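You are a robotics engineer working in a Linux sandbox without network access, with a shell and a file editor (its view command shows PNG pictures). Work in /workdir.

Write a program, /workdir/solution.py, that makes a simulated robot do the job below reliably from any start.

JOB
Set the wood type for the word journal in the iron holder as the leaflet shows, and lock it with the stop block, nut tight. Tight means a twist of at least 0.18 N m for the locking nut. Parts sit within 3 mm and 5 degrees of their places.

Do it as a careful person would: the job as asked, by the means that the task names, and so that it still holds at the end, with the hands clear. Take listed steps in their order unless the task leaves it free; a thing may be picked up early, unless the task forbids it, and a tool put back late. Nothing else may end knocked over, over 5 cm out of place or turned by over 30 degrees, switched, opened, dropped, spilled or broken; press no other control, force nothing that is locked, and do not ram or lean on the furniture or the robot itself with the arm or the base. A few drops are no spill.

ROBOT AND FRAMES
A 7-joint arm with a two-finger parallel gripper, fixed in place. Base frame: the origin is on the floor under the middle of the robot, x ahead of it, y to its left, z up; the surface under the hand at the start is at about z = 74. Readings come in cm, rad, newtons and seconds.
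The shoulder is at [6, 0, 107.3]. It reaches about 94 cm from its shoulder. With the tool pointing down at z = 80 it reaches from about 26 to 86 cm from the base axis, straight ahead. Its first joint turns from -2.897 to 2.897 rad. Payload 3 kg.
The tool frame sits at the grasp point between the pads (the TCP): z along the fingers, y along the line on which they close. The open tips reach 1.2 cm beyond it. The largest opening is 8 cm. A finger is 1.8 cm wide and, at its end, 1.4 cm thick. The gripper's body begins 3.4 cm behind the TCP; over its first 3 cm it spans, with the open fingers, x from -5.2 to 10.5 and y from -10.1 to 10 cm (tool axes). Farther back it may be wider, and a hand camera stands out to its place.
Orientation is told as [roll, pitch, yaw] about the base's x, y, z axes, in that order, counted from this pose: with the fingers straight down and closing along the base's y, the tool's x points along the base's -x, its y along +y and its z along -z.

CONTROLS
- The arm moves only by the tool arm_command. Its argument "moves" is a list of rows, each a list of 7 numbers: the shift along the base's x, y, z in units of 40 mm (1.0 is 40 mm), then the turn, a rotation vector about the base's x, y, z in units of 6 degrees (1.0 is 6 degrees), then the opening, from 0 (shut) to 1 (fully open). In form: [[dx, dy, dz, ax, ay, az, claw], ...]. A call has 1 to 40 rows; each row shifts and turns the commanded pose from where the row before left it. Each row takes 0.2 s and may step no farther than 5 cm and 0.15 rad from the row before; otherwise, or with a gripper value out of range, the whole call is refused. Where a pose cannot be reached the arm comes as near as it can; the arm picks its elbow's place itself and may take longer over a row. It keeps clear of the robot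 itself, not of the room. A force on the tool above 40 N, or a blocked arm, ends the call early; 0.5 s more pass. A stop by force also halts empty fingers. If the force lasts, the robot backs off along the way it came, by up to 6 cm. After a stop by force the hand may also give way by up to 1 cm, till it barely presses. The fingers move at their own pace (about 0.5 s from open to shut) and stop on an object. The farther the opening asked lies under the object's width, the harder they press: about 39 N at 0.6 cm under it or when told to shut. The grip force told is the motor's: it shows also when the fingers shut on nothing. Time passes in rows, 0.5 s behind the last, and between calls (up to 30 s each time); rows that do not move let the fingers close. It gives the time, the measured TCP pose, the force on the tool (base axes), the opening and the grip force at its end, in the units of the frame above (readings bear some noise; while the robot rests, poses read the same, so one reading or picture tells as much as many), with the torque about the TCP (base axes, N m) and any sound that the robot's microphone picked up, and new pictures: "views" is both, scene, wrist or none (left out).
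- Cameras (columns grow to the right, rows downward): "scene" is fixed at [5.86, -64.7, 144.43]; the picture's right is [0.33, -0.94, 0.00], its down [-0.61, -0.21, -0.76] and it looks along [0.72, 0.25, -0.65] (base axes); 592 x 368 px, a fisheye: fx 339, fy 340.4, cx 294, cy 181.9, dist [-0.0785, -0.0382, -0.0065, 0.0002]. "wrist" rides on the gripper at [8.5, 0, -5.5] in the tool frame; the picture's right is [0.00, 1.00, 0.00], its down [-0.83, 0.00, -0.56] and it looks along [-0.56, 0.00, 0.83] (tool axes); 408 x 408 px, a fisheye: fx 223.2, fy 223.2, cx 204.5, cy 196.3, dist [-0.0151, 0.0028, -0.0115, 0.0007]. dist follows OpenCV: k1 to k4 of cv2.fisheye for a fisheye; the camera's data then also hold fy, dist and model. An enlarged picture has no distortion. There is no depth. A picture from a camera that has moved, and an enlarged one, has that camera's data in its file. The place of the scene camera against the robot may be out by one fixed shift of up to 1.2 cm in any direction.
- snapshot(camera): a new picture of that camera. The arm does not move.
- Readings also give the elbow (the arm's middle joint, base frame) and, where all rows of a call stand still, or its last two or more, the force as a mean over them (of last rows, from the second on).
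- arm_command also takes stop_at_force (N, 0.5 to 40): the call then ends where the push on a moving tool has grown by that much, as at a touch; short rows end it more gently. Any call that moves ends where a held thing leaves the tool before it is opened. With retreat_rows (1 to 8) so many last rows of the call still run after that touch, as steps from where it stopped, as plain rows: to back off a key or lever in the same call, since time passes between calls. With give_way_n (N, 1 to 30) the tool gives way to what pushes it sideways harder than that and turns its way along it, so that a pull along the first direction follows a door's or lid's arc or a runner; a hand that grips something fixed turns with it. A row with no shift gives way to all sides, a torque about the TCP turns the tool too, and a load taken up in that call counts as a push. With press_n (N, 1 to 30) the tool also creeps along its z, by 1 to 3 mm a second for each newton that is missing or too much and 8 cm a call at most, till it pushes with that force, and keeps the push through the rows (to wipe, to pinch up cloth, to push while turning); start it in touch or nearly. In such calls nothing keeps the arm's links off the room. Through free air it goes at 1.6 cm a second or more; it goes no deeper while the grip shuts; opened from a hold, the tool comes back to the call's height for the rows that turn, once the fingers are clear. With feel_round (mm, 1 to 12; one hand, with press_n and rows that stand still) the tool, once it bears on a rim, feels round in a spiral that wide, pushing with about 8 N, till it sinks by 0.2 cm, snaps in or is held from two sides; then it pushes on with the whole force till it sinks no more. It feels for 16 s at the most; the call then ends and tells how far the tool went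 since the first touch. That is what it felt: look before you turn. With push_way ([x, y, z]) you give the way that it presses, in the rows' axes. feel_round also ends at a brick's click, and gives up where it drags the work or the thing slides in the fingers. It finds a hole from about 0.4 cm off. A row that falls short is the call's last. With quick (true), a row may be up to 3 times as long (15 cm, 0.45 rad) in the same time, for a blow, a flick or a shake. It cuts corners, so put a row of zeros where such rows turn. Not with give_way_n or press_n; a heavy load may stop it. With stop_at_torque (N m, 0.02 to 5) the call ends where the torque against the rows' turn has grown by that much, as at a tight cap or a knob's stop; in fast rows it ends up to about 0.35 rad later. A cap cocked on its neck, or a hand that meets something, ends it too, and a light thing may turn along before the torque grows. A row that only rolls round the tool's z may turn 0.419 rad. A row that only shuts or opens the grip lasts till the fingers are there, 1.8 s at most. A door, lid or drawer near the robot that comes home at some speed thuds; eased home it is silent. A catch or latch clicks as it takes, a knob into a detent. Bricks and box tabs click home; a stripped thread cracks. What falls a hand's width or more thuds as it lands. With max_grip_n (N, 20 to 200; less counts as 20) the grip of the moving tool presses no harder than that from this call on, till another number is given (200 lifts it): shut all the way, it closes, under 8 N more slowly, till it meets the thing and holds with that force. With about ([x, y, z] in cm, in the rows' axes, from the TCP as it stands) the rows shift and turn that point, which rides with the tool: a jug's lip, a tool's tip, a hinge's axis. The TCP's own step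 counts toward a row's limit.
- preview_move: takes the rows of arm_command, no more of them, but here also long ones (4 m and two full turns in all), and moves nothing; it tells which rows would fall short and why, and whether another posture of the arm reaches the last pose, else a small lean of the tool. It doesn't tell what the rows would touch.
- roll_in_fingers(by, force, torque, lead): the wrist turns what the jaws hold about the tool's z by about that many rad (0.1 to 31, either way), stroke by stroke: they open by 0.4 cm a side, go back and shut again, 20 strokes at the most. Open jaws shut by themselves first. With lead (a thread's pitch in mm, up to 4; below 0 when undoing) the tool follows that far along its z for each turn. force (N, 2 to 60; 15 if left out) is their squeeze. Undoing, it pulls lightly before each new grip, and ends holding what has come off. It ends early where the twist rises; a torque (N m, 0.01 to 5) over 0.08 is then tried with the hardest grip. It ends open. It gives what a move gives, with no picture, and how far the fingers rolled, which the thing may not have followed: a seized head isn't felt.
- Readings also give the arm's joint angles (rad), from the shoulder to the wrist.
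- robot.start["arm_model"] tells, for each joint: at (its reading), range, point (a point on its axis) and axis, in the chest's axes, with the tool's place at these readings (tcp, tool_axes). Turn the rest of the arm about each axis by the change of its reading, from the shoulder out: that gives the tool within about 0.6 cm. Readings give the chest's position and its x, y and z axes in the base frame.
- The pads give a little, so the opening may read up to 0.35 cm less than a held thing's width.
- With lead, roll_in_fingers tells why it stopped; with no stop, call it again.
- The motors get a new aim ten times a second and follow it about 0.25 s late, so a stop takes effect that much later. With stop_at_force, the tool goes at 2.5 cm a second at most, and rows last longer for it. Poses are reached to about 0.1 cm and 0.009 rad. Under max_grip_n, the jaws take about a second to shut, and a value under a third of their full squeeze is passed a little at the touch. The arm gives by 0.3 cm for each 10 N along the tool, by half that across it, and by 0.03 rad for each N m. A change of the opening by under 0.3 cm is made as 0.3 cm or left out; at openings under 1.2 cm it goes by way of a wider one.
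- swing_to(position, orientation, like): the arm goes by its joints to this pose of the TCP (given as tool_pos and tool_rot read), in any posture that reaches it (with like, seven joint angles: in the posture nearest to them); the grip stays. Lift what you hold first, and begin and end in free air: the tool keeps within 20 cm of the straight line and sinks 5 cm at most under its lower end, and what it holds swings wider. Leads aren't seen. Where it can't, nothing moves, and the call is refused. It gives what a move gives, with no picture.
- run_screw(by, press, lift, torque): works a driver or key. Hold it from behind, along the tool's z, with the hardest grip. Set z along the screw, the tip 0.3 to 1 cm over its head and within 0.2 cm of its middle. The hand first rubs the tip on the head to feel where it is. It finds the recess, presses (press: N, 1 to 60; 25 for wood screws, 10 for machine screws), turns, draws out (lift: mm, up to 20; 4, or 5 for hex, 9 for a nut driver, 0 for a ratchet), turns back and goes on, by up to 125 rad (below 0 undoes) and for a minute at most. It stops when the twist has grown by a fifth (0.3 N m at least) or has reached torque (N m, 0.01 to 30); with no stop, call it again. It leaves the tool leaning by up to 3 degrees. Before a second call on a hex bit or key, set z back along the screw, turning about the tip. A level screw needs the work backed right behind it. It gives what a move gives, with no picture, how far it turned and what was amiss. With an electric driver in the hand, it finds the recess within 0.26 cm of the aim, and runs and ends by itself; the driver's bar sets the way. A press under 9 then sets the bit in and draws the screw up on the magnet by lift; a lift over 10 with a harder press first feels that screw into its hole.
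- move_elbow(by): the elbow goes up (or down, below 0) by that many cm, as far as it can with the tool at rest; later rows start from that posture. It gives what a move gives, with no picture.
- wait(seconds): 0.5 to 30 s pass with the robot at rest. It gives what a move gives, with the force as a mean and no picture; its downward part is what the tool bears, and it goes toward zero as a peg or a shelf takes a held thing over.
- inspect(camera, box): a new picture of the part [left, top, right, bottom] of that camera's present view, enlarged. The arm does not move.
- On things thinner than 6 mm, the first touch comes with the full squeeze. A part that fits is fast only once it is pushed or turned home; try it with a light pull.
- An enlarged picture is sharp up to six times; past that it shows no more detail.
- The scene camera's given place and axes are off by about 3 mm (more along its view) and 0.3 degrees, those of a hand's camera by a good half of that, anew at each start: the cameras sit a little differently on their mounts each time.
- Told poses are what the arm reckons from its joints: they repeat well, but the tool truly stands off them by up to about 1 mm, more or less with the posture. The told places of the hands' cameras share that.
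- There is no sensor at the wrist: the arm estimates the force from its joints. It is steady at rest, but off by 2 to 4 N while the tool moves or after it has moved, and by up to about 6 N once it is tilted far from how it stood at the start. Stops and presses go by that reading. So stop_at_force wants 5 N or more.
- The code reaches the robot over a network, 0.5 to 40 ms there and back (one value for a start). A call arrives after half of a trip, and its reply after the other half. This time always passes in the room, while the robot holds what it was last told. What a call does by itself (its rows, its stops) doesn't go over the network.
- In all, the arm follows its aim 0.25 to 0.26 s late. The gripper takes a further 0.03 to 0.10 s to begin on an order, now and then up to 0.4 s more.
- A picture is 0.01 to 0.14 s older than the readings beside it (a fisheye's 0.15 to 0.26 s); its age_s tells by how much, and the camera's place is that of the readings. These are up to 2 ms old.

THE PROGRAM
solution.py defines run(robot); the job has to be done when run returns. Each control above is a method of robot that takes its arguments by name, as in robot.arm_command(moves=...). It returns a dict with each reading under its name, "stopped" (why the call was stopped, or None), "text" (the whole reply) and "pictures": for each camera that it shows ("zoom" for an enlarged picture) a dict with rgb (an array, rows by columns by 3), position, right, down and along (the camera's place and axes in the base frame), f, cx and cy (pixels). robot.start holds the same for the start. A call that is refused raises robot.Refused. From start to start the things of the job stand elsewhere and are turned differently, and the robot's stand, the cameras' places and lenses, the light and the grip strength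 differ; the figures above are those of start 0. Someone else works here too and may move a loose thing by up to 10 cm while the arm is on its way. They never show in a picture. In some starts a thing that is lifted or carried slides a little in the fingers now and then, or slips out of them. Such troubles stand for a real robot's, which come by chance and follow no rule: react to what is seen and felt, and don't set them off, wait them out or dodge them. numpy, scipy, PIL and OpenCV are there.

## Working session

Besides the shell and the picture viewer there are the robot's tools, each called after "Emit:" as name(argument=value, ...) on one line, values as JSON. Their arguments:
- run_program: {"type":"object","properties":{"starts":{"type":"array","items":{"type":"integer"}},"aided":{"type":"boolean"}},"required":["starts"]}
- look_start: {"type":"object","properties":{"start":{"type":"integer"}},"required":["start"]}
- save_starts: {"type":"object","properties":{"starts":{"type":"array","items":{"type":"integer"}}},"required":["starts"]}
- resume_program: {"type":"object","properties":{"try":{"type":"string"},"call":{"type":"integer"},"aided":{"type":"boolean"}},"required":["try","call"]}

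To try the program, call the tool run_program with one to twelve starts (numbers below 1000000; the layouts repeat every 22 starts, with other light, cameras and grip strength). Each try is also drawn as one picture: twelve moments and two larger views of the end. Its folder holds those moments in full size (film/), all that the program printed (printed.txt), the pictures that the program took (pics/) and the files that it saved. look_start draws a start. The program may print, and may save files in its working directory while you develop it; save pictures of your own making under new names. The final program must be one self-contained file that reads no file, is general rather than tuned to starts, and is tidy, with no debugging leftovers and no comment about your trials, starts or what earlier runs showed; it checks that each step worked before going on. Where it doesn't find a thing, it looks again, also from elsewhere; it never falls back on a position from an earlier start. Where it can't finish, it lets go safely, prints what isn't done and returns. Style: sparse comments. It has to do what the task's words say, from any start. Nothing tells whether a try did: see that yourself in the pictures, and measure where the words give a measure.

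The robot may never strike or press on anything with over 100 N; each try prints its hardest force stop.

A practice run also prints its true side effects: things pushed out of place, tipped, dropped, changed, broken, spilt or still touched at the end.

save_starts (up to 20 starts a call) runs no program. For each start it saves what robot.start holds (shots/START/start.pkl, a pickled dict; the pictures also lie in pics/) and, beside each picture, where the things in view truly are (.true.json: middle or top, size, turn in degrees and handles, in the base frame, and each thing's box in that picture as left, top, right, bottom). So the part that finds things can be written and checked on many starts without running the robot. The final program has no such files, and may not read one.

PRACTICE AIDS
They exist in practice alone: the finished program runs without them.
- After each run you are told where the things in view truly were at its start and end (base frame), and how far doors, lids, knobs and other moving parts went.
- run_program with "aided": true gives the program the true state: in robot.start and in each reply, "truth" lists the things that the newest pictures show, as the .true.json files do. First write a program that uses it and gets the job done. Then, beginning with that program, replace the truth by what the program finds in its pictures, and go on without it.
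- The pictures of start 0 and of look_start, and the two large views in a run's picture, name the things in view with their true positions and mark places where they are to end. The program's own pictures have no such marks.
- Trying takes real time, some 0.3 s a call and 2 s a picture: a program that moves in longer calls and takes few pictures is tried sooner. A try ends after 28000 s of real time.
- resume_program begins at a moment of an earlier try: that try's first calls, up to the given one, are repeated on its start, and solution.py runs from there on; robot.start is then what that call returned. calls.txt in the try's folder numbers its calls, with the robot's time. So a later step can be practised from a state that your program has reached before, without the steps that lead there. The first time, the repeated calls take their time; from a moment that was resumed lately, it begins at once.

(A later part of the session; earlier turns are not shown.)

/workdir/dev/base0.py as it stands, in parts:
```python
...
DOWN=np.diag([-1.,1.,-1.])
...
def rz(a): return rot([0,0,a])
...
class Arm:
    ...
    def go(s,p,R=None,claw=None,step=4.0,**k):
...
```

Emit:
run_program(starts=[2], aided=true)

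```text
start 2: the program ran to its end; ended at 23 s after 21 calls; force stops 0; side effects: none; picture: runs/005_start2/film.png
truly, at the start (base frame, cm): letter j block middle [66.1, -22.8, 76.1], turned -172.0 degrees; letter o block middle [65.3, 28.0, 76.1], turned -54.0 degrees; letter u block middle [68.6, -28.1, 76.1], turned 94.0 degrees; letter r block middle [81.3, 30.7, 75.2], turned 73.0 degrees; letter n block middle [74.1, -5.1, 76.1], turned 69.0 degrees; letter a block middle [64.7, 34.4, 76.1], turned -98.0 degrees; letter l block middle [70.8, 14.6, 76.1], turned -58.0 degrees; flower block middle [58.3, -28.8, 76.1], turned -2.0 degrees; stop block middle [77.9, 7.6, 75.5], turned 93.0 degrees; locking nut middle [75.3, 1.4, 75.6], turned -91.0 degrees; iron type holder middle [62.5, 3.5, 77.0], turned -90.0 degrees; blue project board middle [64.5, 3.5, 74.4], turned -90.0 degrees; letter e block middle [63.5, -16.5, 76.1], turned -90.0 degrees; letter t block middle [63.5, 23.5, 76.1], turned -90.0 degrees; type leaflet middle [90.9, 1.7, 87.3], turned -90.0 degrees
truly, at the end (base frame, cm): letter j block middle [66.1, -22.8, 76.1], turned -172.0 degrees; letter o block middle [65.3, 28.0, 76.1], turned -54.0 degrees; letter u block middle [68.6, -28.1, 76.1], turned 94.0 degrees; letter r block middle [81.3, 30.7, 75.2], turned 73.0 degrees; letter n block middle [74.1, -5.1, 76.1], turned 69.0 degrees; letter a block middle [64.7, 34.4, 76.1], turned -98.0 degrees; letter l block middle [70.8, 14.6, 76.1], turned -58.0 degrees; flower block middle [58.3, -28.8, 76.1], turned -2.0 degrees; stop block middle [77.9, 7.6, 75.5], turned 93.0 degrees; locking nut middle [75.3, 1.4, 75.6], turned -91.0 degrees; iron type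 holder middle [62.5, 3.5, 77.0], turned -90.0 degrees; blue project board middle [64.5, 3.5, 74.4], turned -90.0 degrees; letter e block middle [63.5, -16.5, 76.1], turned -90.0 degrees; letter t block middle [63.5, 23.5, 76.1], turned -90.0 degrees; type leaflet middle [90.9, 1.7, 87.3], turned -90.0 degrees
/workdir/runs/005_start2 2 ['stopped', 'text', 't', 'tool_pos', 'tool_rot', 'force', 'moment', 'gripper_width', 'grip_force', 'joint angles', 'elbow', 'chest position', 'chest axes', 'truth', 'pictures', 'arm_model']
go [ 66.41   3.5  101.67] err [-0.05  0.01 -0.01] [-0.19  0.    0.01] None [1.2, -1.1, -1.1] 1.7
t: 1.7
tool_pos: [66.36, 3.51, 101.66]
tool_rot: [-0.004, 0.597, -0.002]
force: [1.2, -1.1, -1.1]
moment: [0.12, 0.21, -0.05]
gripper_width: 8.0
grip_force: 0.0
joint angles: [0.091, 0.653, -0.063, 1.225, 0.056, 1.862, 0.03]
elbow: [31.71, 1.78, 127.41]
joints allow a turn about the tool's z of: [2.269, -4.014]
chest position: [0.0, 0.01, 107.3]
chest axes: [[1.0, 0.0, 0.0], [0.0, 1.0, 0.0], [0.0, 0.0, 1.0]]
1.2039766311645508
dict_keys(['stopped', 'text', 'taken', 'truth', 'pictures']) taken
2.453835964202881
3.0889604091644287
go [63.13 -7.5  87.35] err [ 0.01 -0.01  0.05] [0.22 0.4  0.16] None [-0.7, 0.2, 0.5] 3.3
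go [63.13 13.5  87.35] err [ 0.02 -0.03 -0.04] [-0.16 -0.17 -0.18] None [1.7, -0.6, -0.1] 5.0
go [62.5  -6.87 87.35] err [ 0.04 -0.04 -0.07] [ 0.   -0.11  0.26] None [0.5, -0.8, -1.8] 8.0
go [62.5  14.13 87.35] err [0.01 0.03 0.09] [ 0.29  0.11 -0.21] None [0.8, -0.8, 0.2] 9.9
go [62.5  -8.13 87.35] err [ 0.01 -0.08  0.01] [0.29 0.   0.06] None [-0.4, -0.3, 1.3] 15.0
go [62.5  12.87 87.35] err [-0.01 -0.   -0.02] [-0.4  -0.11 -0.21] None [-0.2, 0.0, 0.5] 16.8
go [58.66 -7.5  86.7 ] err [ 0.   -0.01  0.16] [-0.    0.23  0.17] None [0.6, -0.7, -2.1] 19.7
go [58.66 13.5  86.7 ] err [-0.01 -0.06 -0.11] [-0.11 -0.17 -0.24] None [0.7, -1.7, -1.2] 21.4
20.865403413772583
go [ 55   0 100] err [-0.04  0.01 -0.03] [0.  0.  0.4] None [0.5, 0.5, -0.6] 23.0
```

```bash
cd /workdir; ls runs/005_start2 runs/005_start2/pics | head -50; cat > dev/mont.py <<'E'
import sys,cv2,glob,numpy as np
def mont(ims,cols,out,size=None,labels=None):
    ims=[cv2.resize(i,(size,int(size*i.shape[0]/i.shape[1])),interpolation=cv2.INTER_AREA) if size else i.copy() for i in ims]
    h=max(i.shape[0] for i in ims); w=max(i.shape[1] for i in ims)
    rows=(len(ims)+cols-1)//cols
    m=np.zeros((rows*h,cols*w,3),np.uint8)
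    for k,i in enumerate(ims):
        i=np.ascontiguousarray(i)
        if labels: cv2.putText(i,str(labels[k]),(3,14),0,0.45,(0,255,255),1)
        m[k//cols*h:k//cols*h+i.shape[0],k%cols*w:k%cols*w+i.shape[1]]=i
    cv2.imwrite(out,m)
if __name__=='__main__':
    out,cols,size=sys.argv[1],int(sys.argv[2]),int(sys.argv[3])
    f=sys.argv[4:]
    mont([cv2.imread(x) for x in f],cols,out,size or None,[x.split('/')[-1][:-4] for x in f])
E
python3 dev/mont.py /tmp/a.png 4 0 runs/005_start2/pics/0*[1-9]_wrist.png runs/005_start2/pics/*zoom.png
```

```text
runs/005_start2:
calls.txt
film
film.png
log.pkl
pics
printed.txt
solution.py

runs/005_start2/pics:
000_scene.json
000_scene.png
000_wrist.json
000_wrist.png
002_wrist.json
002_wrist.png
003_zoom.json
003_zoom.png
005_zoom.json
005_zoom.png
008_zoom.json
008_zoom.png
010_zoom.json
010_zoom.png
012_zoom.json
012_zoom.png
015_zoom.json
015_zoom.png
017_zoom.json
017_zoom.png
019_zoom.json
019_zoom.png
022_zoom.json
022_zoom.png
024_scene.json
024_scene.png
```

View /tmp/a.png

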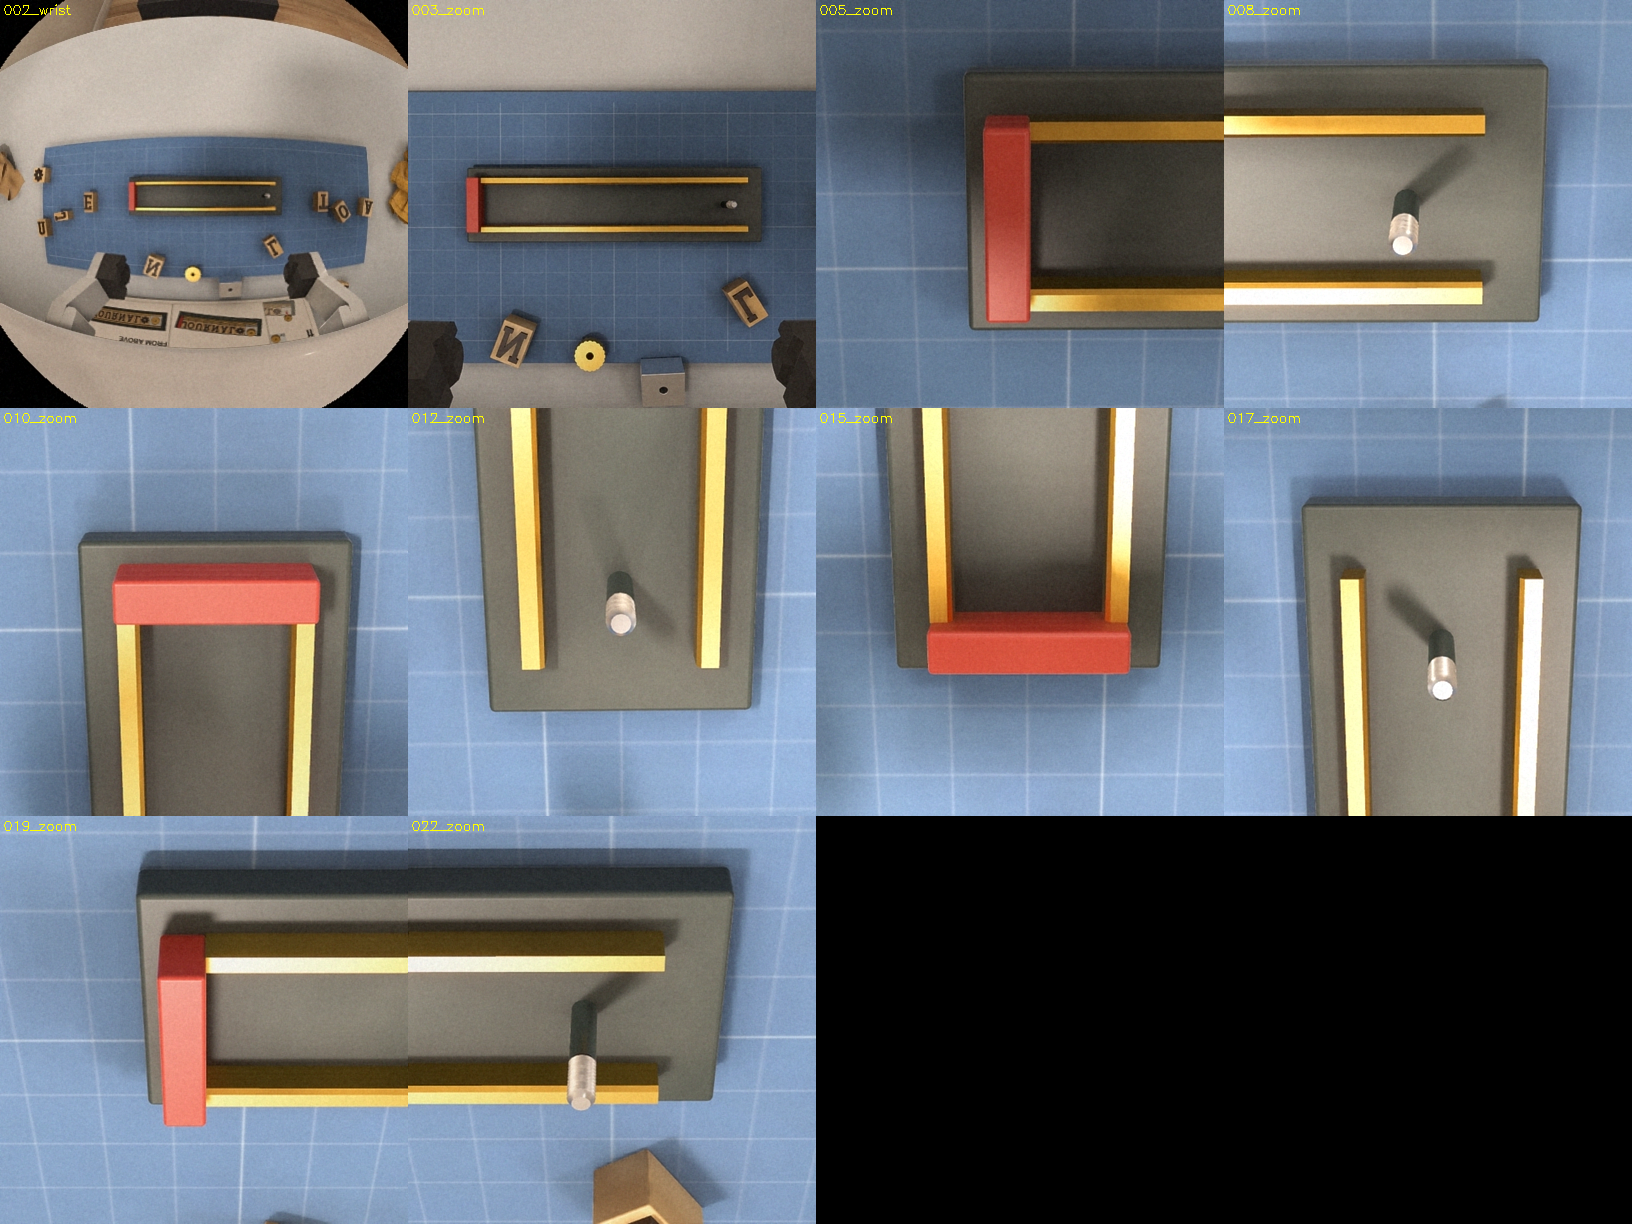

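```bash
cd /workdir; cat > /tmp/tri.py <<'E'
import pickle,numpy as np
L=pickle.load(open('runs/005_start2/log.pkl','rb'))
print({k:v for k,v in L[1].items() if k not in('rgb','truth')})
off={1:(816,0),2:(1224,0),3:(0,408),4:(408,408),5:(816,408),6:(1224,408),7:(0,816),8:(408,816)}
def tri(name,obs):
    A=np.zeros((3,3));b=np.zeros(3);rs=[]
    for k,(u,v) in obs.items():
        z=L[k];u-=off[k][0];v-=off[k][1]
        d=z['along']+z['right']*(u-z['cx'])/z['f']+z['down']*(v-z['cy'])/z['f'];d/=np.linalg.norm(d)
        M=np.eye(3)-np.outer(d,d);A+=M;b+=M@z['position'];rs.append((M,z['position']))
    X=np.linalg.solve(A,b)
    print(name,np.round([-(X[1]-3.5),X[0]-62.5,X[2]-74.9],2),np.round([np.linalg.norm(M@(X-p)) for M,p in rs],2))
tri('stud',{2:(1402,244),4:(621,623),6:(1442,689),8:(581,1103)})
tri('red inner far',{1:(1030,321),3:(114,624),5:(1130,630),7:(206,1126)})
tri('red inner near',{1:(1030,127),3:(319,624),5:(928,630),7:(205,978)})
tri('red outer near',{1:(984,127),3:(320,580),5:(929,673),7:(158,978)})
tri('plate red near',{1:(965,73),3:(352,542),5:(898,667),7:(137,898)})
tri('plate stud near',{2:(1548,67),4:(750,709),6:(1302,506),8:(734,895)})
tri('plate stud far',{2:(1539,320),4:(491,710),6:(1581,506),8:(712,1100)})
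tri('rail near outer',{2:(1485,115),4:(719,668),6:(1340,579),8:(665,957)})
tri('rail near inner',{2:(1485,134),4:(698,668),6:(1363,579),8:(664,971)})
tri('rail far outer',{2:(1482,304),4:(522,669),6:(1543,579),8:(658,1105)})
E
python3 /tmp/tri.py; python3 dev/mont.py /tmp/a.png 2 0 runs/005_start2/pics/024_scene.png runs/005_start2/film/0[358]*
```

```text
{'position': array([56.69, -7.63, 95.18]), 'right': array([-0.0029,  1.    ,  0.0056]), 'down': array([0.9583, 0.0012, 0.2856]), 'along': array([ 0.2856,  0.0061, -0.9583]), 'f': 849.8, 'cx': 207.8, 'cy': 196.7, 'age_s': 0.184, 'tag': 'end', 'pose': (array([63.14, -7.51, 87.4 ]), array([[-0.95323683, -0.00279117, -0.30221143],
       [-0.00381297,  0.99998884,  0.00279117],
       [ 0.30220027,  0.00381297, -0.95323683]])), 'box': [152, 147, 255, 249]}
stud [-9.33 -0.01  4.12] [0.1  0.14 0.23 0.04]
red inner far [11.02  2.17  2.8 ] [0.19 0.25 0.11 0.01]
red inner near [11.05 -2.22  2.79] [0.19 0.26 0.14 0.02]
red outer near [12.02 -2.21  2.79] [0.19 0.26 0.13 0.  ]
plate red near [12.49 -3.12  1.23] [0.19 0.25 0.11 0.  ]
plate stud near [-12.53  -3.16   1.15] [0.12 0.17 0.25 0.04]
plate stud far [-12.56   3.12   1.09] [0.14 0.13 0.27 0.05]
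rail near outer [-11.08  -2.25   2.09] [0.11 0.16 0.25 0.04]
rail near inner [-11.09  -1.78   2.  ] [0.13 0.16 0.29 0.06]
rail far outer [-11.09   2.22   2.1 ] [0.11 0.13 0.23 0.04]
```

View /tmp/a.png

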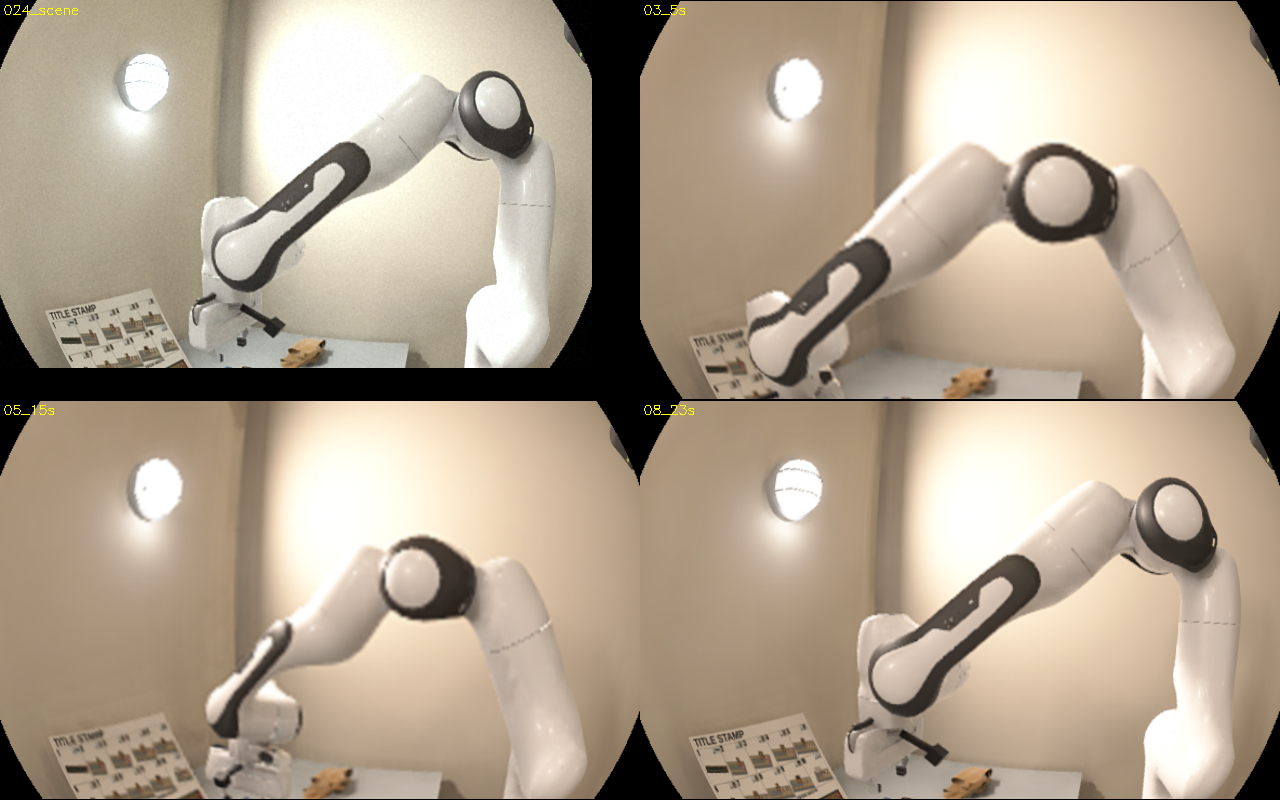

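```bash
cd /workdir; cat > /tmp/ba.py <<'E'
import pickle,numpy as np
from scipy.optimize import least_squares
from scipy.spatial.transform import Rotation as Rot
L=pickle.load(open('runs/005_start2/log.pkl','rb'))
off={1:(816,0),2:(1224,0),3:(0,408),4:(408,408),5:(816,408),6:(1224,408),7:(0,816),8:(408,816)}
P={'stud':{2:(1402,244),4:(621,623),6:(1442,689),8:(581,1103)},
'red inner far':{1:(1030,321),3:(114,624),5:(1130,630),7:(206,1126)},
'red inner near':{1:(1030,127),3:(319,624),5:(928,630),7:(205,978)},
'red outer near':{1:(984,127),3:(320,580),5:(929,673),7:(158,978)},
'plate red near':{1:(965,73),3:(352,542),5:(898,667),7:(137,898)},
'plate stud near':{2:(1548,67),4:(750,709),6:(1302,506),8:(734,895)},
'plate stud far':{2:(1539,320),4:(491,710),6:(1581,506),8:(712,1100)},
'rail near outer':{2:(1485,115),4:(719,668),6:(1340,579),8:(665,957)},
'rail near inner':{2:(1485,134),4:(698,668),6:(1363,579),8:(664,971)},
'rail far outer':{2:(1482,304),4:(522,669),6:(1543,579),8:(658,1105)}}
for z in L:
    p,R=z['pose']; C=np.c_[z['right'],z['down'],z['along']]
    print(np.round(R.T@(z['position']-p),3),np.round((R.T@C).ravel(),4))
def f(x):
    r=[]
    for i,(n,o) in enumerate(P.items()):
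        X=x[6+3*i:9+3*i]
        for k,(u,v) in o.items():
            z=L[k];C=np.c_[z['right'],z['down'],z['along']]
            c=Rot.from_rotvec(x[3:6]).as_matrix().T@(C.T@(X-z['position'])-x[:3])
            r+=[c[0]/c[2]*z['f']+z['cx']-u+off[k][0],c[1]/c[2]*z['f']+z['cy']-v+off[k][1]]
    return np.r_[r,x[:3]/.2,x[3:6]/.003]
x0=np.r_[np.zeros(6),np.tile([62.5,3.5,76],len(P))]
s=least_squares(f,x0);x=s.x
print(x[:3],np.degrees(x[3:6]),np.round(s.fun[:-6],1))
for i,n in enumerate(P):
    X=x[6+3*i:9+3*i];print(n,np.round([-(X[1]-3.5),X[0]-62.5,X[2]-74.9],2))
E
python3 /tmp/ba.py
```

```text
[ 8.473 -0.07  -5.474] [ 0.0028 -0.8275 -0.5615  1.      0.0014  0.003  -0.0017 -0.5615  0.8275]
[ 8.5   -0.072 -5.467] [ 6.000e-04 -8.272e-01 -5.619e-01  1.000e+00 -4.000e-04  1.600e-03
 -1.700e-03 -5.619e-01  8.272e-01]
[ 8.501 -0.042 -5.43 ] [ 1.600e-03 -8.272e-01 -5.619e-01  1.000e+00  3.000e-04  2.400e-03
 -1.800e-03 -5.620e-01  8.272e-01]
[ 8.58  -0.01  -5.437] [ 1.600e-03 -8.255e-01 -5.643e-01  1.000e+00  4.000e-04  2.200e-03
 -1.600e-03 -5.643e-01  8.255e-01]
[ 8.579 -0.014 -5.43 ] [ 0.002  -0.8262 -0.5633  1.      0.0016  0.0011 -0.     -0.5633  0.8262]
[ 8.409e+00  1.000e-03 -5.499e+00] [ 9.000e-04 -8.285e-01 -5.598e-01  1.000e+00  2.000e-03 -1.300e-03
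  2.200e-03 -5.598e-01  8.285e-01]
[ 8.422e+00 -3.000e-03 -5.481e+00] [ 2.100e-03 -8.282e-01 -5.604e-01  1.000e+00  3.100e-03 -9.000e-04
  2.500e-03 -5.604e-01  8.282e-01]
[ 8.5   -0.093 -5.42 ] [ 0.0025 -0.8272 -0.5619  1.      0.001   0.0026 -0.0015 -0.5619  0.8273]
[ 8.535 -0.077 -5.446] [ 1.900e-03 -8.274e-01 -5.616e-01  1.000e+00  6.000e-04  2.500e-03
 -1.800e-03 -5.616e-01  8.274e-01]
[-0.13458595 -0.00861521 -0.30939385] [ 0.10849693 -0.11291463 -0.35324509] [-1.   2.4  0.7 -3.  -2.  -0.7  3.3  0.6 -3.2 -5.2 -2.3  3.   2.7  3.3
  3.6 -0.6 -3.8 -3.8 -3.2  2.8  1.6  3.8  4.5 -1.1 -4.2 -3.6 -2.5  3.4
  2.1  2.8  3.4 -1.1 -3.6 -3.7 -2.1  2.9  2.7  3.6  3.7 -1.1 -1.8  1.6
 -0.2 -2.4 -2.  -0.5  3.1  0.6 -2.1  3.1  1.2 -3.  -2.  -2.   2.9  1.2
 -1.5  2.   0.1 -2.9 -2.2 -0.4  3.5  0.6 -1.8  3.   0.2 -4.2 -3.6 -1.8
  3.6  1.3 -1.2  2.3  1.1 -2.9 -1.4 -0.8  3.3  0.8]
stud [-9.23 -0.01  4.08]
red inner far [11.09  2.22  2.71]
red inner near [11.15 -2.26  2.72]
red outer near [12.14 -2.25  2.72]
plate red near [12.63 -3.17  1.13]
plate stud near [-12.47  -3.23   1.02]
plate stud far [-12.53   3.18   0.95]
rail near outer [-11.    -2.3    1.99]
rail near inner [-11.01  -1.82   1.89]
rail far outer [-11.04   2.26   2.  ]
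```

```bash
cd /workdir; cat dev/base0.py > solution.py; cat >> solution.py <<'E'
def run(robot):
    a=Arm(robot)
    def show(t,r): print(t,r['t'],r['tool_pos'],r['tool_rot'],r['force'],r['moment'],r['gripper_width'],r['grip_force'],r['stopped'])
    for tgt,R in (([60,10,90],rz(1.57)@DOWN),([60,-10,88],rz(1.57)@DOWN),([60,-10,86],rz(1.57)@DOWN)):
        a.go(tgt,R); show('end',a.r)
        for i in range(3):
            t=time.time(); a.r=robot.wait(seconds=0.5); show('wait %.2f'%(time.time()-t),a.r)
        for i in range(2):
            t=time.time(); a.r=robot.arm_command(moves=[[0,0,0,0,0,0,1]]); show('zero %.2f'%(time.time()-t),a.r)
    for i in range(4):
        a.r=robot.arm_command(moves=[[0.01,0,0,0,0,0,1]]); show('0.4mm',a.r)
    for i in range(4):
        a.r=robot.arm_command(moves=[[0,0,0,0,0,0.05,1]]); show('0.3deg',a.r)
    a.r=robot.arm_command(moves=[[0,0,0,0,0,0,.5]]); show('half',a.r)
    a.r=robot.arm_command(moves=[[0,0,0,0,0,0,0]]); show('shut',a.r)
    r=robot.preview_move(moves=[[10,0,0,0,0,0,1],[0,10,0,0,0,0,1]]); print({k:v for k,v in r.items() if k!='truth'})
    t=time.time(); r=robot.swing_to(position=[55,0,95],orientation=[0,0,3.14],like=[0,0,0,2,0,1,-3.1]); print(r['text'],time.time()-t)
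    a.r=robot.wait(seconds=0.5); show('wait',a.r)
    a.r=robot.arm_command(moves=[[0,0,0,0,0,0,1]],views='wrist'); print(a.r['text'])
E
```

```text
(no output)
```

Emit:
run_program(starts=[2])

```text
start 2: the program ran to its end; ended at 31 s after 32 calls; force stops 0; side effects: none; picture: runs/006_start2/film.png
truly, at the start (base frame, cm): letter j block middle [66.1, -22.8, 76.1], turned -172.0 degrees; letter o block middle [65.3, 28.0, 76.1], turned -54.0 degrees; letter u block middle [68.6, -28.1, 76.1], turned 94.0 degrees; letter r block middle [81.3, 30.7, 75.2], turned 73.0 degrees; letter n block middle [74.1, -5.1, 76.1], turned 69.0 degrees; letter a block middle [64.7, 34.4, 76.1], turned -98.0 degrees; letter l block middle [70.8, 14.6, 76.1], turned -58.0 degrees; flower block middle [58.3, -28.8, 76.1], turned -2.0 degrees; stop block middle [77.9, 7.6, 75.5], turned 93.0 degrees; locking nut middle [75.3, 1.4, 75.6], turned -91.0 degrees; iron type holder middle [62.5, 3.5, 77.0], turned -90.0 degrees; blue project board middle [64.5, 3.5, 74.4], turned -90.0 degrees; letter e block middle [63.5, -16.5, 76.1], turned -90.0 degrees; letter t block middle [63.5, 23.5, 76.1], turned -90.0 degrees; type leaflet middle [90.9, 1.7, 87.3], turned -90.0 degrees
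truly, at the end (base frame, cm): letter j block middle [66.1, -22.8, 76.1], turned -172.0 degrees; letter o block middle [65.3, 28.0, 76.1], turned -54.0 degrees; letter u block middle [68.6, -28.1, 76.1], turned 94.0 degrees; letter r block middle [81.3, 30.7, 75.2], turned 73.0 degrees; letter n block middle [74.1, -5.1, 76.1], turned 69.0 degrees; letter a block middle [64.7, 34.4, 76.1], turned -98.0 degrees; letter l block middle [70.8, 14.6, 76.1], turned -58.0 degrees; flower block middle [58.3, -28.8, 76.1], turned -2.0 degrees; stop block middle [77.9, 7.6, 75.5], turned 93.0 degrees; locking nut middle [75.3, 1.4, 75.6], turned -91.0 degrees; iron type holder middle [62.5, 3.5, 77.0], turned -90.0 degrees; blue project board middle [64.5, 3.5, 74.4], turned -90.0 degrees; letter e block middle [63.5, -16.5, 76.1], turned -90.0 degrees; letter t block middle [63.5, 23.5, 76.1], turned -90.0 degrees; type leaflet middle [90.9, 1.7, 87.3], turned -90.0 degrees
003, -0.002, 1.571] [-0.4, -1.5, -0.6] [0.16, -0.02, 0.2] 8.0 0.0 None
zero 0.55 18.8 [60.03, -9.97, 85.99] [-0.003, -0.002, 1.571] [-0.4, -1.6, -0.6] [0.17, 0.0, 0.2] 8.0 0.0 None
0.4mm 19.6 [60.03, -9.97, 85.99] [-0.003, -0.002, 1.571] [-0.5, -1.6, -0.6] [0.16, -0.02, 0.21] 8.0 0.1 None
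0.4mm 20.3 [60.03, -9.97, 85.99] [-0.003, -0.002, 1.571] [-0.5, -1.6, -0.7] [0.16, -0.01, 0.2] 8.0 0.2 None
0.4mm 21.0 [60.1, -10.01, 86.01] [-0.003, -0.002, 1.571] [-0.3, -0.2, -1.3] [-0.12, -0.2, 0.0] 8.0 0.0 None
0.4mm 21.7 [60.11, -10.0, 86.02] [-0.003, -0.002, 1.571] [-0.3, -0.3, -1.5] [-0.11, -0.19, 0.0] 8.0 0.0 None
0.3deg 22.4 [60.11, -10.0, 86.02] [-0.003, -0.002, 1.571] [-0.2, -0.2, -1.4] [-0.11, -0.18, 0.01] 8.0 0.0 None
0.3deg 23.2 [60.17, -9.99, 86.02] [-0.003, -0.002, 1.58] [0.1, 0.2, 0.1] [0.01, -0.18, 0.14] 8.0 0.1 None
0.3deg 23.9 [60.17, -9.98, 86.03] [-0.003, -0.002, 1.58] [0.1, 0.2, 0.1] [-0.01, -0.18, 0.14] 8.0 0.0 None
0.3deg 24.6 [60.17, -9.99, 86.03] [-0.003, -0.002, 1.588] [-0.8, -1.2, 0.2] [-0.03, -0.15, 0.02] 8.0 0.1 None
half 25.5 [60.17, -9.99, 86.02] [-0.003, -0.002, 1.588] [-0.8, -1.3, 0.2] [-0.02, -0.16, 0.01] 4.0 0.1 None
shut 26.4 [60.17, -9.99, 86.02] [-0.003, -0.002, 1.588] [-0.9, -1.2, 0.2] [-0.03, -0.16, 0.01] 0.0 26.6 None
{'stopped': None, 'text': 'would fall short: row 1, 2 (row 1: the arm is stretched; short by 14.1 cm and 0.0 rad; no clear posture reaches the last pose from here)', 'would fall short': 'row 1, 2 (row 1: the arm is stretched; short by 14.1 cm and 0.0 rad; no clear posture reaches the last pose from here)', 'pictures': {}}
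t: 29.0
tool_pos: [54.95, 0.05, 95.04]
tool_rot: [0.002, 0.0, -3.142]
force: [1.1, -1.3, 0.1]
moment: [0.09, 0.04, -0.06]
gripper_width: 0.0
grip_force: 26.9
joint angles: [-0.094, 0.005, 0.096, 2.407, -0.002, 0.73, -3.138]
elbow: [14.38, 0.02, 138.9]
chest position: [-0.01, 0.01, 107.3]
chest axes: [[1.0, 0.0, 0.0], [0.0, 1.0, 0.0], [0.0, 0.0, 1.0]] 1.7150728702545166
wait 30.0 [54.97, 0.02, 95.04] [0.0, 0.0, 3.14] [1.1, -1.3, 0.2] [0.09, 0.04, -0.05] 0.0 26.7 None
t: 31.1
tool_pos: [54.97, 0.02, 95.04]
tool_rot: [0.0, 0.0, 3.14]
force: [1.0, -1.3, 0.2]
mean force: [1.07, -1.32, 0.21]
moment: [0.09, 0.03, -0.05]
gripper_width: 8.0
grip_force: 0.1
joint angles: [-0.094, 0.005, 0.096, 2.407, -0.002, 0.73, -3.138]
elbow: [14.38, 0.02, 138.9]
joints allow a turn about the tool's z of: [5.061, -0.349]
chest position: [-0.01, 0.01, 107.3]
chest axes: [[1.0, 0.0, 0.0], [0.0, 1.0, 0.0], [0.0, 0.0, 1.0]]
```

```bash
cd /workdir; head -21 runs/006_start2/printed.txt
```

```text
go [60 10 90] err [0.02 0.   0.06] [-0.17  0.17  0.06] None [-0.2, -1.6, -0.8] 2.9
end 2.9 [60.02, 10.0, 90.06] [0.003, 0.003, 1.571] [-0.2, -1.6, -0.8] [0.04, -0.14, 0.14] 8.0 0.0 None
wait 0.71 4.0 [60.0, 9.99, 90.05] [0.003, 0.003, 1.569] [-0.1, -2.5, -1.2] [0.17, -0.07, 0.19] 8.0 0.0 None
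wait 0.68 5.0 [60.0, 9.99, 90.05] [0.003, 0.003, 1.569] [-0.1, -2.5, -1.2] [0.17, -0.06, 0.19] 8.0 0.0 None
wait 0.66 6.0 [60.0, 9.99, 90.05] [0.003, 0.003, 1.569] [-0.2, -2.4, -1.2] [0.16, -0.07, 0.19] 8.0 0.2 None
zero 1.20 6.7 [60.0, 9.99, 90.05] [0.003, 0.003, 1.569] [-0.2, -2.4, -1.1] [0.16, -0.07, 0.19] 8.0 0.1 None
zero 0.54 7.4 [60.0, 9.99, 90.05] [0.003, 0.003, 1.569] [-0.2, -2.5, -1.1] [0.17, -0.07, 0.19] 8.0 0.1 None
go [ 60 -10  88] err [ 0.04  0.06 -0.02] [ 0.23 -0.17  0.17] None [0.8, 0.6, 0.0] 9.1
end 9.1 [60.04, -9.94, 87.98] [-0.003, -0.004, 1.573] [0.8, 0.6, 0.0] [-0.25, 0.2, 0.03] 8.0 0.0 None
wait 0.47 10.2 [60.03, -9.99, 87.99] [-0.003, -0.002, 1.571] [1.7, -0.1, -0.3] [-0.1, 0.13, 0.06] 8.0 0.1 None
wait 0.47 11.2 [60.03, -9.98, 87.99] [-0.003, -0.002, 1.571] [1.6, -0.2, -0.3] [-0.09, 0.13, 0.06] 8.0 0.0 None
wait 1.36 12.2 [60.03, -9.98, 87.99] [-0.003, -0.002, 1.571] [1.5, -0.2, -0.2] [-0.09, 0.12, 0.06] 8.0 0.1 None
zero 0.41 12.9 [60.03, -9.98, 87.99] [-0.003, -0.002, 1.571] [1.6, -0.2, -0.2] [-0.09, 0.13, 0.05] 8.0 0.1 None
zero 0.41 13.6 [60.03, -9.98, 87.99] [-0.003, -0.002, 1.571] [1.6, -0.3, -0.3] [-0.08, 0.12, 0.07] 8.0 0.2 None
go [ 60 -10  86] err [ 0.04  0.03 -0.02] [ 0.11 -0.17  0.06] None [-0.3, -1.7, -0.5] 14.3
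end 14.3 [60.04, -9.97, 85.98] [-0.003, -0.002, 1.571] [-0.3, -1.7, -0.5] [0.18, 0.0, 0.19] 8.0 0.0 None
wait 0.47 15.4 [60.03, -9.97, 86.0] [-0.003, -0.002, 1.571] [-0.4, -1.7, -0.6] [0.17, -0.01, 0.19] 8.0 0.1 None
wait 0.51 16.4 [60.03, -9.97, 85.99] [-0.003, -0.002, 1.571] [-0.4, -1.6, -0.5] [0.17, -0.01, 0.2] 8.0 0.1 None
wait 1.23 17.4 [60.03, -9.97, 85.99] [-0.003, -0.002, 1.571] [-0.5, -1.6, -0.6] [0.16, -0.01, 0.21] 8.0 0.0 None
zero 0.40 18.1 [60.03, -9.97, 85.99] [-0.003, -0.002, 1.571] [-0.4, -1.5, -0.6] [0.16, -0.02, 0.2] 8.0 0.0 None
zero 0.55 18.8 [60.03, -9.97, 85.99] [-0.003, -0.002, 1.571] [-0.4, -1.6, -0.6] [0.17, 0.0, 0.2] 8.0 0.0 None
```

```bash
cd /workdir; cat > dev/base0.py <<'E'
import numpy as np, cv2, pickle, time, os
from scipy.spatial.transform import Rotation as Rot
DOWN=np.diag([-1.,1.,-1.])
def rot(v): return Rot.from_rotvec(v).as_matrix()
def rz(a): return rot([0,0,a])
def pose_of(r): return np.array(r['tool_pos'],float), Rot.from_euler('xyz',r['tool_rot']).as_matrix()@DOWN
CAM_P=np.array([8.5,0,-5.5]); CAM_R=np.array([[0,1,0],[-.8266,0,-.5627],[-.5627,0,.8266]]).T
class Arm:
    def __init__(s,robot):
        s.robot=robot; s.r=robot.start; s.claw=1.0; s.log=[]; s.cp,s.cR=pose_of(s.r); s.truth={}; s.note(s.r)
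    def note(s,r):
        t=r.get('truth') or []
        for x in (t['things'] if isinstance(t,dict) else t): s.truth[x['name']]=x
    @property
    def p(s): return pose_of(s.r)[0]
    @property
    def R(s): return pose_of(s.r)[1]
    def go(s,p,R=None,claw=None,step=4.5,still=2,quiet=True,**k):
        p0,R0=s.cp,s.cR; R=R0 if R is None else R
        if claw is not None: s.claw=claw
        d=np.array(p)-p0; w=Rot.from_matrix(R@R0.T).as_rotvec()
        n=int(max(1,np.ceil(np.linalg.norm(d)/step),np.ceil(np.linalg.norm(w)/.14)))
        rows=[[*(d/n/4),*(np.degrees(w)/n/6),s.claw]]*n+[[0]*6+[s.claw]]*still
        for i in range(0,len(rows),40): s.r=s.robot.arm_command(moves=rows[i:i+40],**k)
        s.cp,s.cR=np.array(p,float),R
        e=np.linalg.norm(s.p-p)
        if not quiet or e>.2 or s.r['stopped']: print('go',np.round(p,2),'err',np.round(s.p-p,2),np.round(np.degrees(Rot.from_matrix(s.R@R.T).as_rotvec()),2),s.r['stopped'],s.r['force'],s.r['t'],s.r['gripper_width'])
        if e>.4 or s.r['stopped']: s.cp,s.cR=pose_of(s.r)
        return s.r
    def px(s,X):
        p,R=pose_of(s.r); c=(R@CAM_R).T@(np.array(X)-p-R@CAM_P)
        r=np.hypot(c[0],c[1]); th=np.arctan2(r,c[2])
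        td=th*(1-.0151*th**2+.0028*th**4-.0115*th**6+.0007*th**8)
        return np.array([204.5,196.3])+223.2*td*c[:2]/max(r,1e-9), np.linalg.norm(c)
    def keep(s,r,key,tag):
        s.note(r); z=dict(r['pictures'][key]); z['tag']=tag; z['pose']=pose_of(s.r); z['truth']=dict(s.truth); z['width']=s.r['gripper_width']; z['q']=s.r['joint angles']
        s.log.append(z); return z
    def snap(s,tag): return s.keep(s.robot.snapshot(camera='wrist'),'wrist',tag)
    def zoom(s,X,size,tag=''):
        u,d=s.px(X); h=min(max(223.2*size/2/d,20),190)
        box=[int(max(0,u[0]-h)),int(max(0,u[1]-h)),int(min(408,u[0]+h)),int(min(408,u[1]+h))]
        z=s.keep(s.robot.inspect(camera='wrist',box=box),'zoom',tag); z['box']=box; z['X']=np.array(X); return z
    def look(s,X,d,yaw,lean):
        R=rz(yaw)@rot([0,lean,0])@DOWN
        c=np.array(X)-d*(R@CAM_R)[:,2]
        return s.go(c-R@CAM_P,R)
    def save(s): pickle.dump(s.log,open('log.pkl','wb'))
E
cat dev/base0.py > solution.py; cat >> solution.py <<'E'
def run(robot):
    a=Arm(robot)
    c=np.mean([t['centre'] for n,t in a.truth.items() if 'block' in n],0)
    az=np.arctan2(c[1],c[0]-6)
    a.go([6+46*np.cos(az),46*np.sin(az),112],rz(az)@rot([0,.2,0])@DOWN)
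    a.snap('overview')
    h=a.truth['iron type holder']; Hp=np.array([*h['centre'][:2],74.9]); HR=rz(np.radians(h['yaw'])); away=np.radians(h['yaw']+90)
    W=lambda x,y,z: Hp+HR@[x,y,z]
    things=[n for n in a.truth if 'block' in n or 'nut' in n]
    for x in (-24,0,24):
        a.look(W(x,3,1),36,away,.3); a.snap('survey')
        a.zoom(W(x,4,1),42,'wide')
        for n in things:
            X=np.array(a.truth[n]['centre'])
            if abs((HR.T@(X-Hp))[0]-x)<20: a.zoom(X,10,'far '+n)
    for x,yaw,lean in ((9,0,.4),(9,1.57,0),(-8,1.57,0),(-8,0,.4),(-8,-1.1,0)):
        a.look(W(x,0,2),19,away+yaw,lean); a.zoom(W(x,0,2),11,'holder')
    a.go(W(0,-5,20),rz(away)@DOWN)
    for n in sorted(things,key=lambda n:(HR.T@(np.array(a.truth[n]['centre'])-Hp))[0]):
        X=np.array(a.truth[n]['centre']); r=np.hypot(X[0]-6,X[1]); az=np.arctan2(X[1],X[0]-6)
        for d in (-.7,.7):
            a.look(X,22,(az if r>74 else away)+d,float(np.clip((72-r)*.03,-.3,.25)) if (HR.T@(X-Hp))[1]<10 or r>72 else 0); a.zoom(X,8,'near '+n)
    a.save()
E
```

```text
(no output)
```

Emit:
run_program(starts=[16,13], aided=true)

```text
start 16: the program ran to its end; ended at 91 s after 79 calls; force stops 0; side effects: none; picture: runs/007_start16/film.png
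truly, at the start (base frame, cm): letter j block middle [72.5, 33.6, 76.1], turned -67.0 degrees; letter o block middle [20.7, 74.9, 75.2], turned -173.0 degrees; letter u block middle [79.0, 28.5, 75.2], turned -62.0 degrees; letter r block middle [34.6, 78.9, 76.1], turned -164.0 degrees; letter n block middle [50.8, 58.5, 76.1], turned 175.0 degrees; letter a block middle [20.8, 65.9, 76.1], turned 150.0 degrees; letter l block middle [43.6, 66.8, 76.1], turned -110.0 degrees; flower block middle [52.1, 24.2, 75.2], turned 136.0 degrees; stop block middle [38.9, 74.2, 75.9], turned -34.0 degrees; locking nut middle [63.9, 52.5, 75.1], turned 151.0 degrees; letter t block middle [31.8, 65.1, 76.1], turned -45.0 degrees; iron type holder middle [45.3, 50.2, 77.0], turned -45.0 degrees; blue project board middle [46.7, 51.6, 74.4], turned -45.0 degrees; yellow t-shirt middle [6.6, 84.3, 77.2], its own corners (two of the hem, then the upper outer ends) [[1.4, 78.4, 74.1], [5.8, 84.1, 74.1], [17.1, 80.8, 74.1], [-2.7, 85.9, 74.1]], the middle of its top edge [14.1, 88.7, 74.5], 20% lying open
truly, at the end (base frame, cm): letter j block middle [72.5, 33.6, 76.1], turned -67.0 degrees; letter o block middle [20.7, 74.9, 75.2], turned -173.0 degrees; letter u block middle [79.0, 28.5, 75.2], turned -62.0 degrees; letter r block middle [34.6, 78.9, 76.1], turned -164.0 degrees; letter n block middle [50.8, 58.5, 76.1], turned 175.0 degrees; letter a block middle [20.8, 65.9, 76.1], turned 150.0 degrees; letter l block middle [43.6, 66.8, 76.1], turned -110.0 degrees; flower block middle [52.1, 24.2, 75.2], turned 136.0 degrees; stop block middle [38.9, 74.2, 75.9], turned -34.0 degrees; locking nut middle [63.9, 52.5, 75.1], turned 151.0 degrees; brown muslin middle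 [77.3, 9.0, 76.6], its own corners [[76.2, 7.1, 74.1], [83.8, 4.6, 74.8], [71.2, 11.2, 79.5], [71.1, 19.6, 74.1]], 13% lying open; letter e block middle [60.1, 36.8, 76.1], turned -45.0 degrees; iron type holder middle [45.3, 50.2, 77.0], turned -45.0 degrees; blue project board middle [46.7, 51.6, 74.4], turned -45.0 degrees
go [46.3  58.11 88.57] err [0.01 0.23 0.05] [ 0.12 -0.02  0.1 ] None [0.3, 1.8, -0.6] 63.9 7.99
go [50.41 54.   88.57] err [-0.01  0.28 -0.01] [ 0.08 -0.12 -0.09] None [0.9, 2.2, -1.5] 66.8 7.99
go [57.76 52.28 86.86] err [ 0.06  0.23 -0.04] [ 0.   -0.02  0.2 ] None [1.1, 3.0, -2.1] 69.9 7.99
go [51.48 24.15 88.45] err [ 0.05  0.24 -0.06] [0.1  0.18 0.18] None [2.0, 3.6, -1.5] 76.0 7.99
go [52.05 23.58 88.45] err [ 0.09  0.2  -0.05] [-0.29  0.02  0.09] None [0.4, 1.4, -0.7] 78.9 7.99
go [67.81 34.71 88.46] err [ 0.04  0.25 -0.05] [-0.11  0.04 -0.11] None [-0.2, 0.0, -0.7] 82.4 7.99
go [70.61 29.16 88.46] err [ 0.07  0.31 -0.06] [ 0.06  0.16 -0.09] None [0.8, 2.3, 0.1] 85.3 7.99
go [73.11 30.5  86.92] err [ 0.06  0.31 -0.02] [-0.02 -0.06  0.05] None [1.7, 0.9, 0.2] 88.4 7.99
go [76.03 23.04 86.92] err [ 0.07  0.2  -0.13] [-0.2  -0.02 -0.15] None [0.4, 3.1, 0.0] 91.3 7.99

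start 13: the program ran to its end; ended at 96 s after 85 calls; force stops 0; side effects: none; picture: runs/007_start13/film.png
truly, at the start (base frame, cm): letter j block middle [62.3, -11.6, 76.1], turned -54.0 degrees; letter o block middle [57.8, 44.2, 76.1], turned 123.0 degrees; letter u block middle [69.0, -20.9, 75.2], turned 125.0 degrees; letter r block middle [73.1, 44.2, 76.1], turned -157.0 degrees; letter n block middle [74.3, 1.5, 76.1], turned 50.0 degrees; letter a block middle [60.8, 53.0, 75.7], turned 35.0 degrees; letter l block middle [72.9, 34.7, 76.1], turned 52.0 degrees; flower block middle [53.1, -11.6, 76.1], turned 69.0 degrees; stop block middle [78.4, 25.8, 75.4], turned 176.0 degrees; locking nut middle [78.1, 18.1, 75.2], turned 85.0 degrees; iron type holder middle [62.5, 18.5, 77.0], turned -90.0 degrees; blue project board middle [64.5, 18.5, 74.4], turned -90.0 degrees; letter e block middle [63.5, -1.5, 76.1], turned -90.0 degrees; letter t block middle [63.5, 38.5, 76.1], turned -90.0 degrees
truly, at the end (base frame, cm): letter j block middle [62.3, -11.6, 76.1], turned -54.0 degrees; letter o block middle [57.8, 44.2, 76.1], turned 123.0 degrees; letter u block middle [69.0, -20.9, 75.2], turned 125.0 degrees; letter r block middle [73.1, 44.2, 76.1], turned -157.0 degrees; letter n block middle [74.3, 1.5, 76.1], turned 50.0 degrees; letter a block middle [60.8, 53.0, 75.7], turned 35.0 degrees; letter l block middle [72.9, 34.7, 76.1], turned 52.0 degrees; flower block middle [53.1, -11.6, 76.1], turned 69.0 degrees; stop block middle [78.4, 25.8, 75.4], turned 176.0 degrees; locking nut middle [78.1, 18.1, 75.2], turned 85.0 degrees; brown muslin middle [56.0, -33.3, 76.6], its own corners [[53.9, -33.8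, 74.1], [57.5, -41.0, 74.8], [53.3, -27.5, 79.5], [59.1, -21.4, 74.1]], 13% lying open; letter e block middle [63.5, -1.5, 76.1], turned -90.0 degrees; iron type holder middle [62.5, 18.5, 77.0], turned -90.0 degrees; blue project board middle [64.5, 18.5, 74.4], turned -90.0 degrees
go [ 67.7  -21.99  88.36] err [-0.22  0.   -0.06] [ 0.1  -0.12 -0.11] None [-2.5, -0.1, -0.7] 96.1 8.0
```

```bash
cd /workdir; cat > dev/showlog.py <<'E'
import sys,pickle
sys.path.insert(0,'/workdir/dev')
from mont import mont
run,pref,cols,size=sys.argv[1],sys.argv[2].split(','),int(sys.argv[3]),int(sys.argv[4])
L=[(i,z) for i,z in enumerate(pickle.load(open(run+'/log.pkl','rb'))) if any(z['tag'].startswith(p) for p in pref)]
mont([z['rgb'][...,::-1] for i,z in L],cols,sys.argv[5] if len(sys.argv)>5 else '/tmp/a.png',size or None,[f"{i} {z['tag']}" for i,z in L])
E
python3 dev/showlog.py runs/007_start16 overview,survey,wide,holder 4 0 /tmp/a.png;  python3 dev/showlog.py runs/007_start13 far,near 8 230 /tmp/b.png
```

```text
(no output)
```

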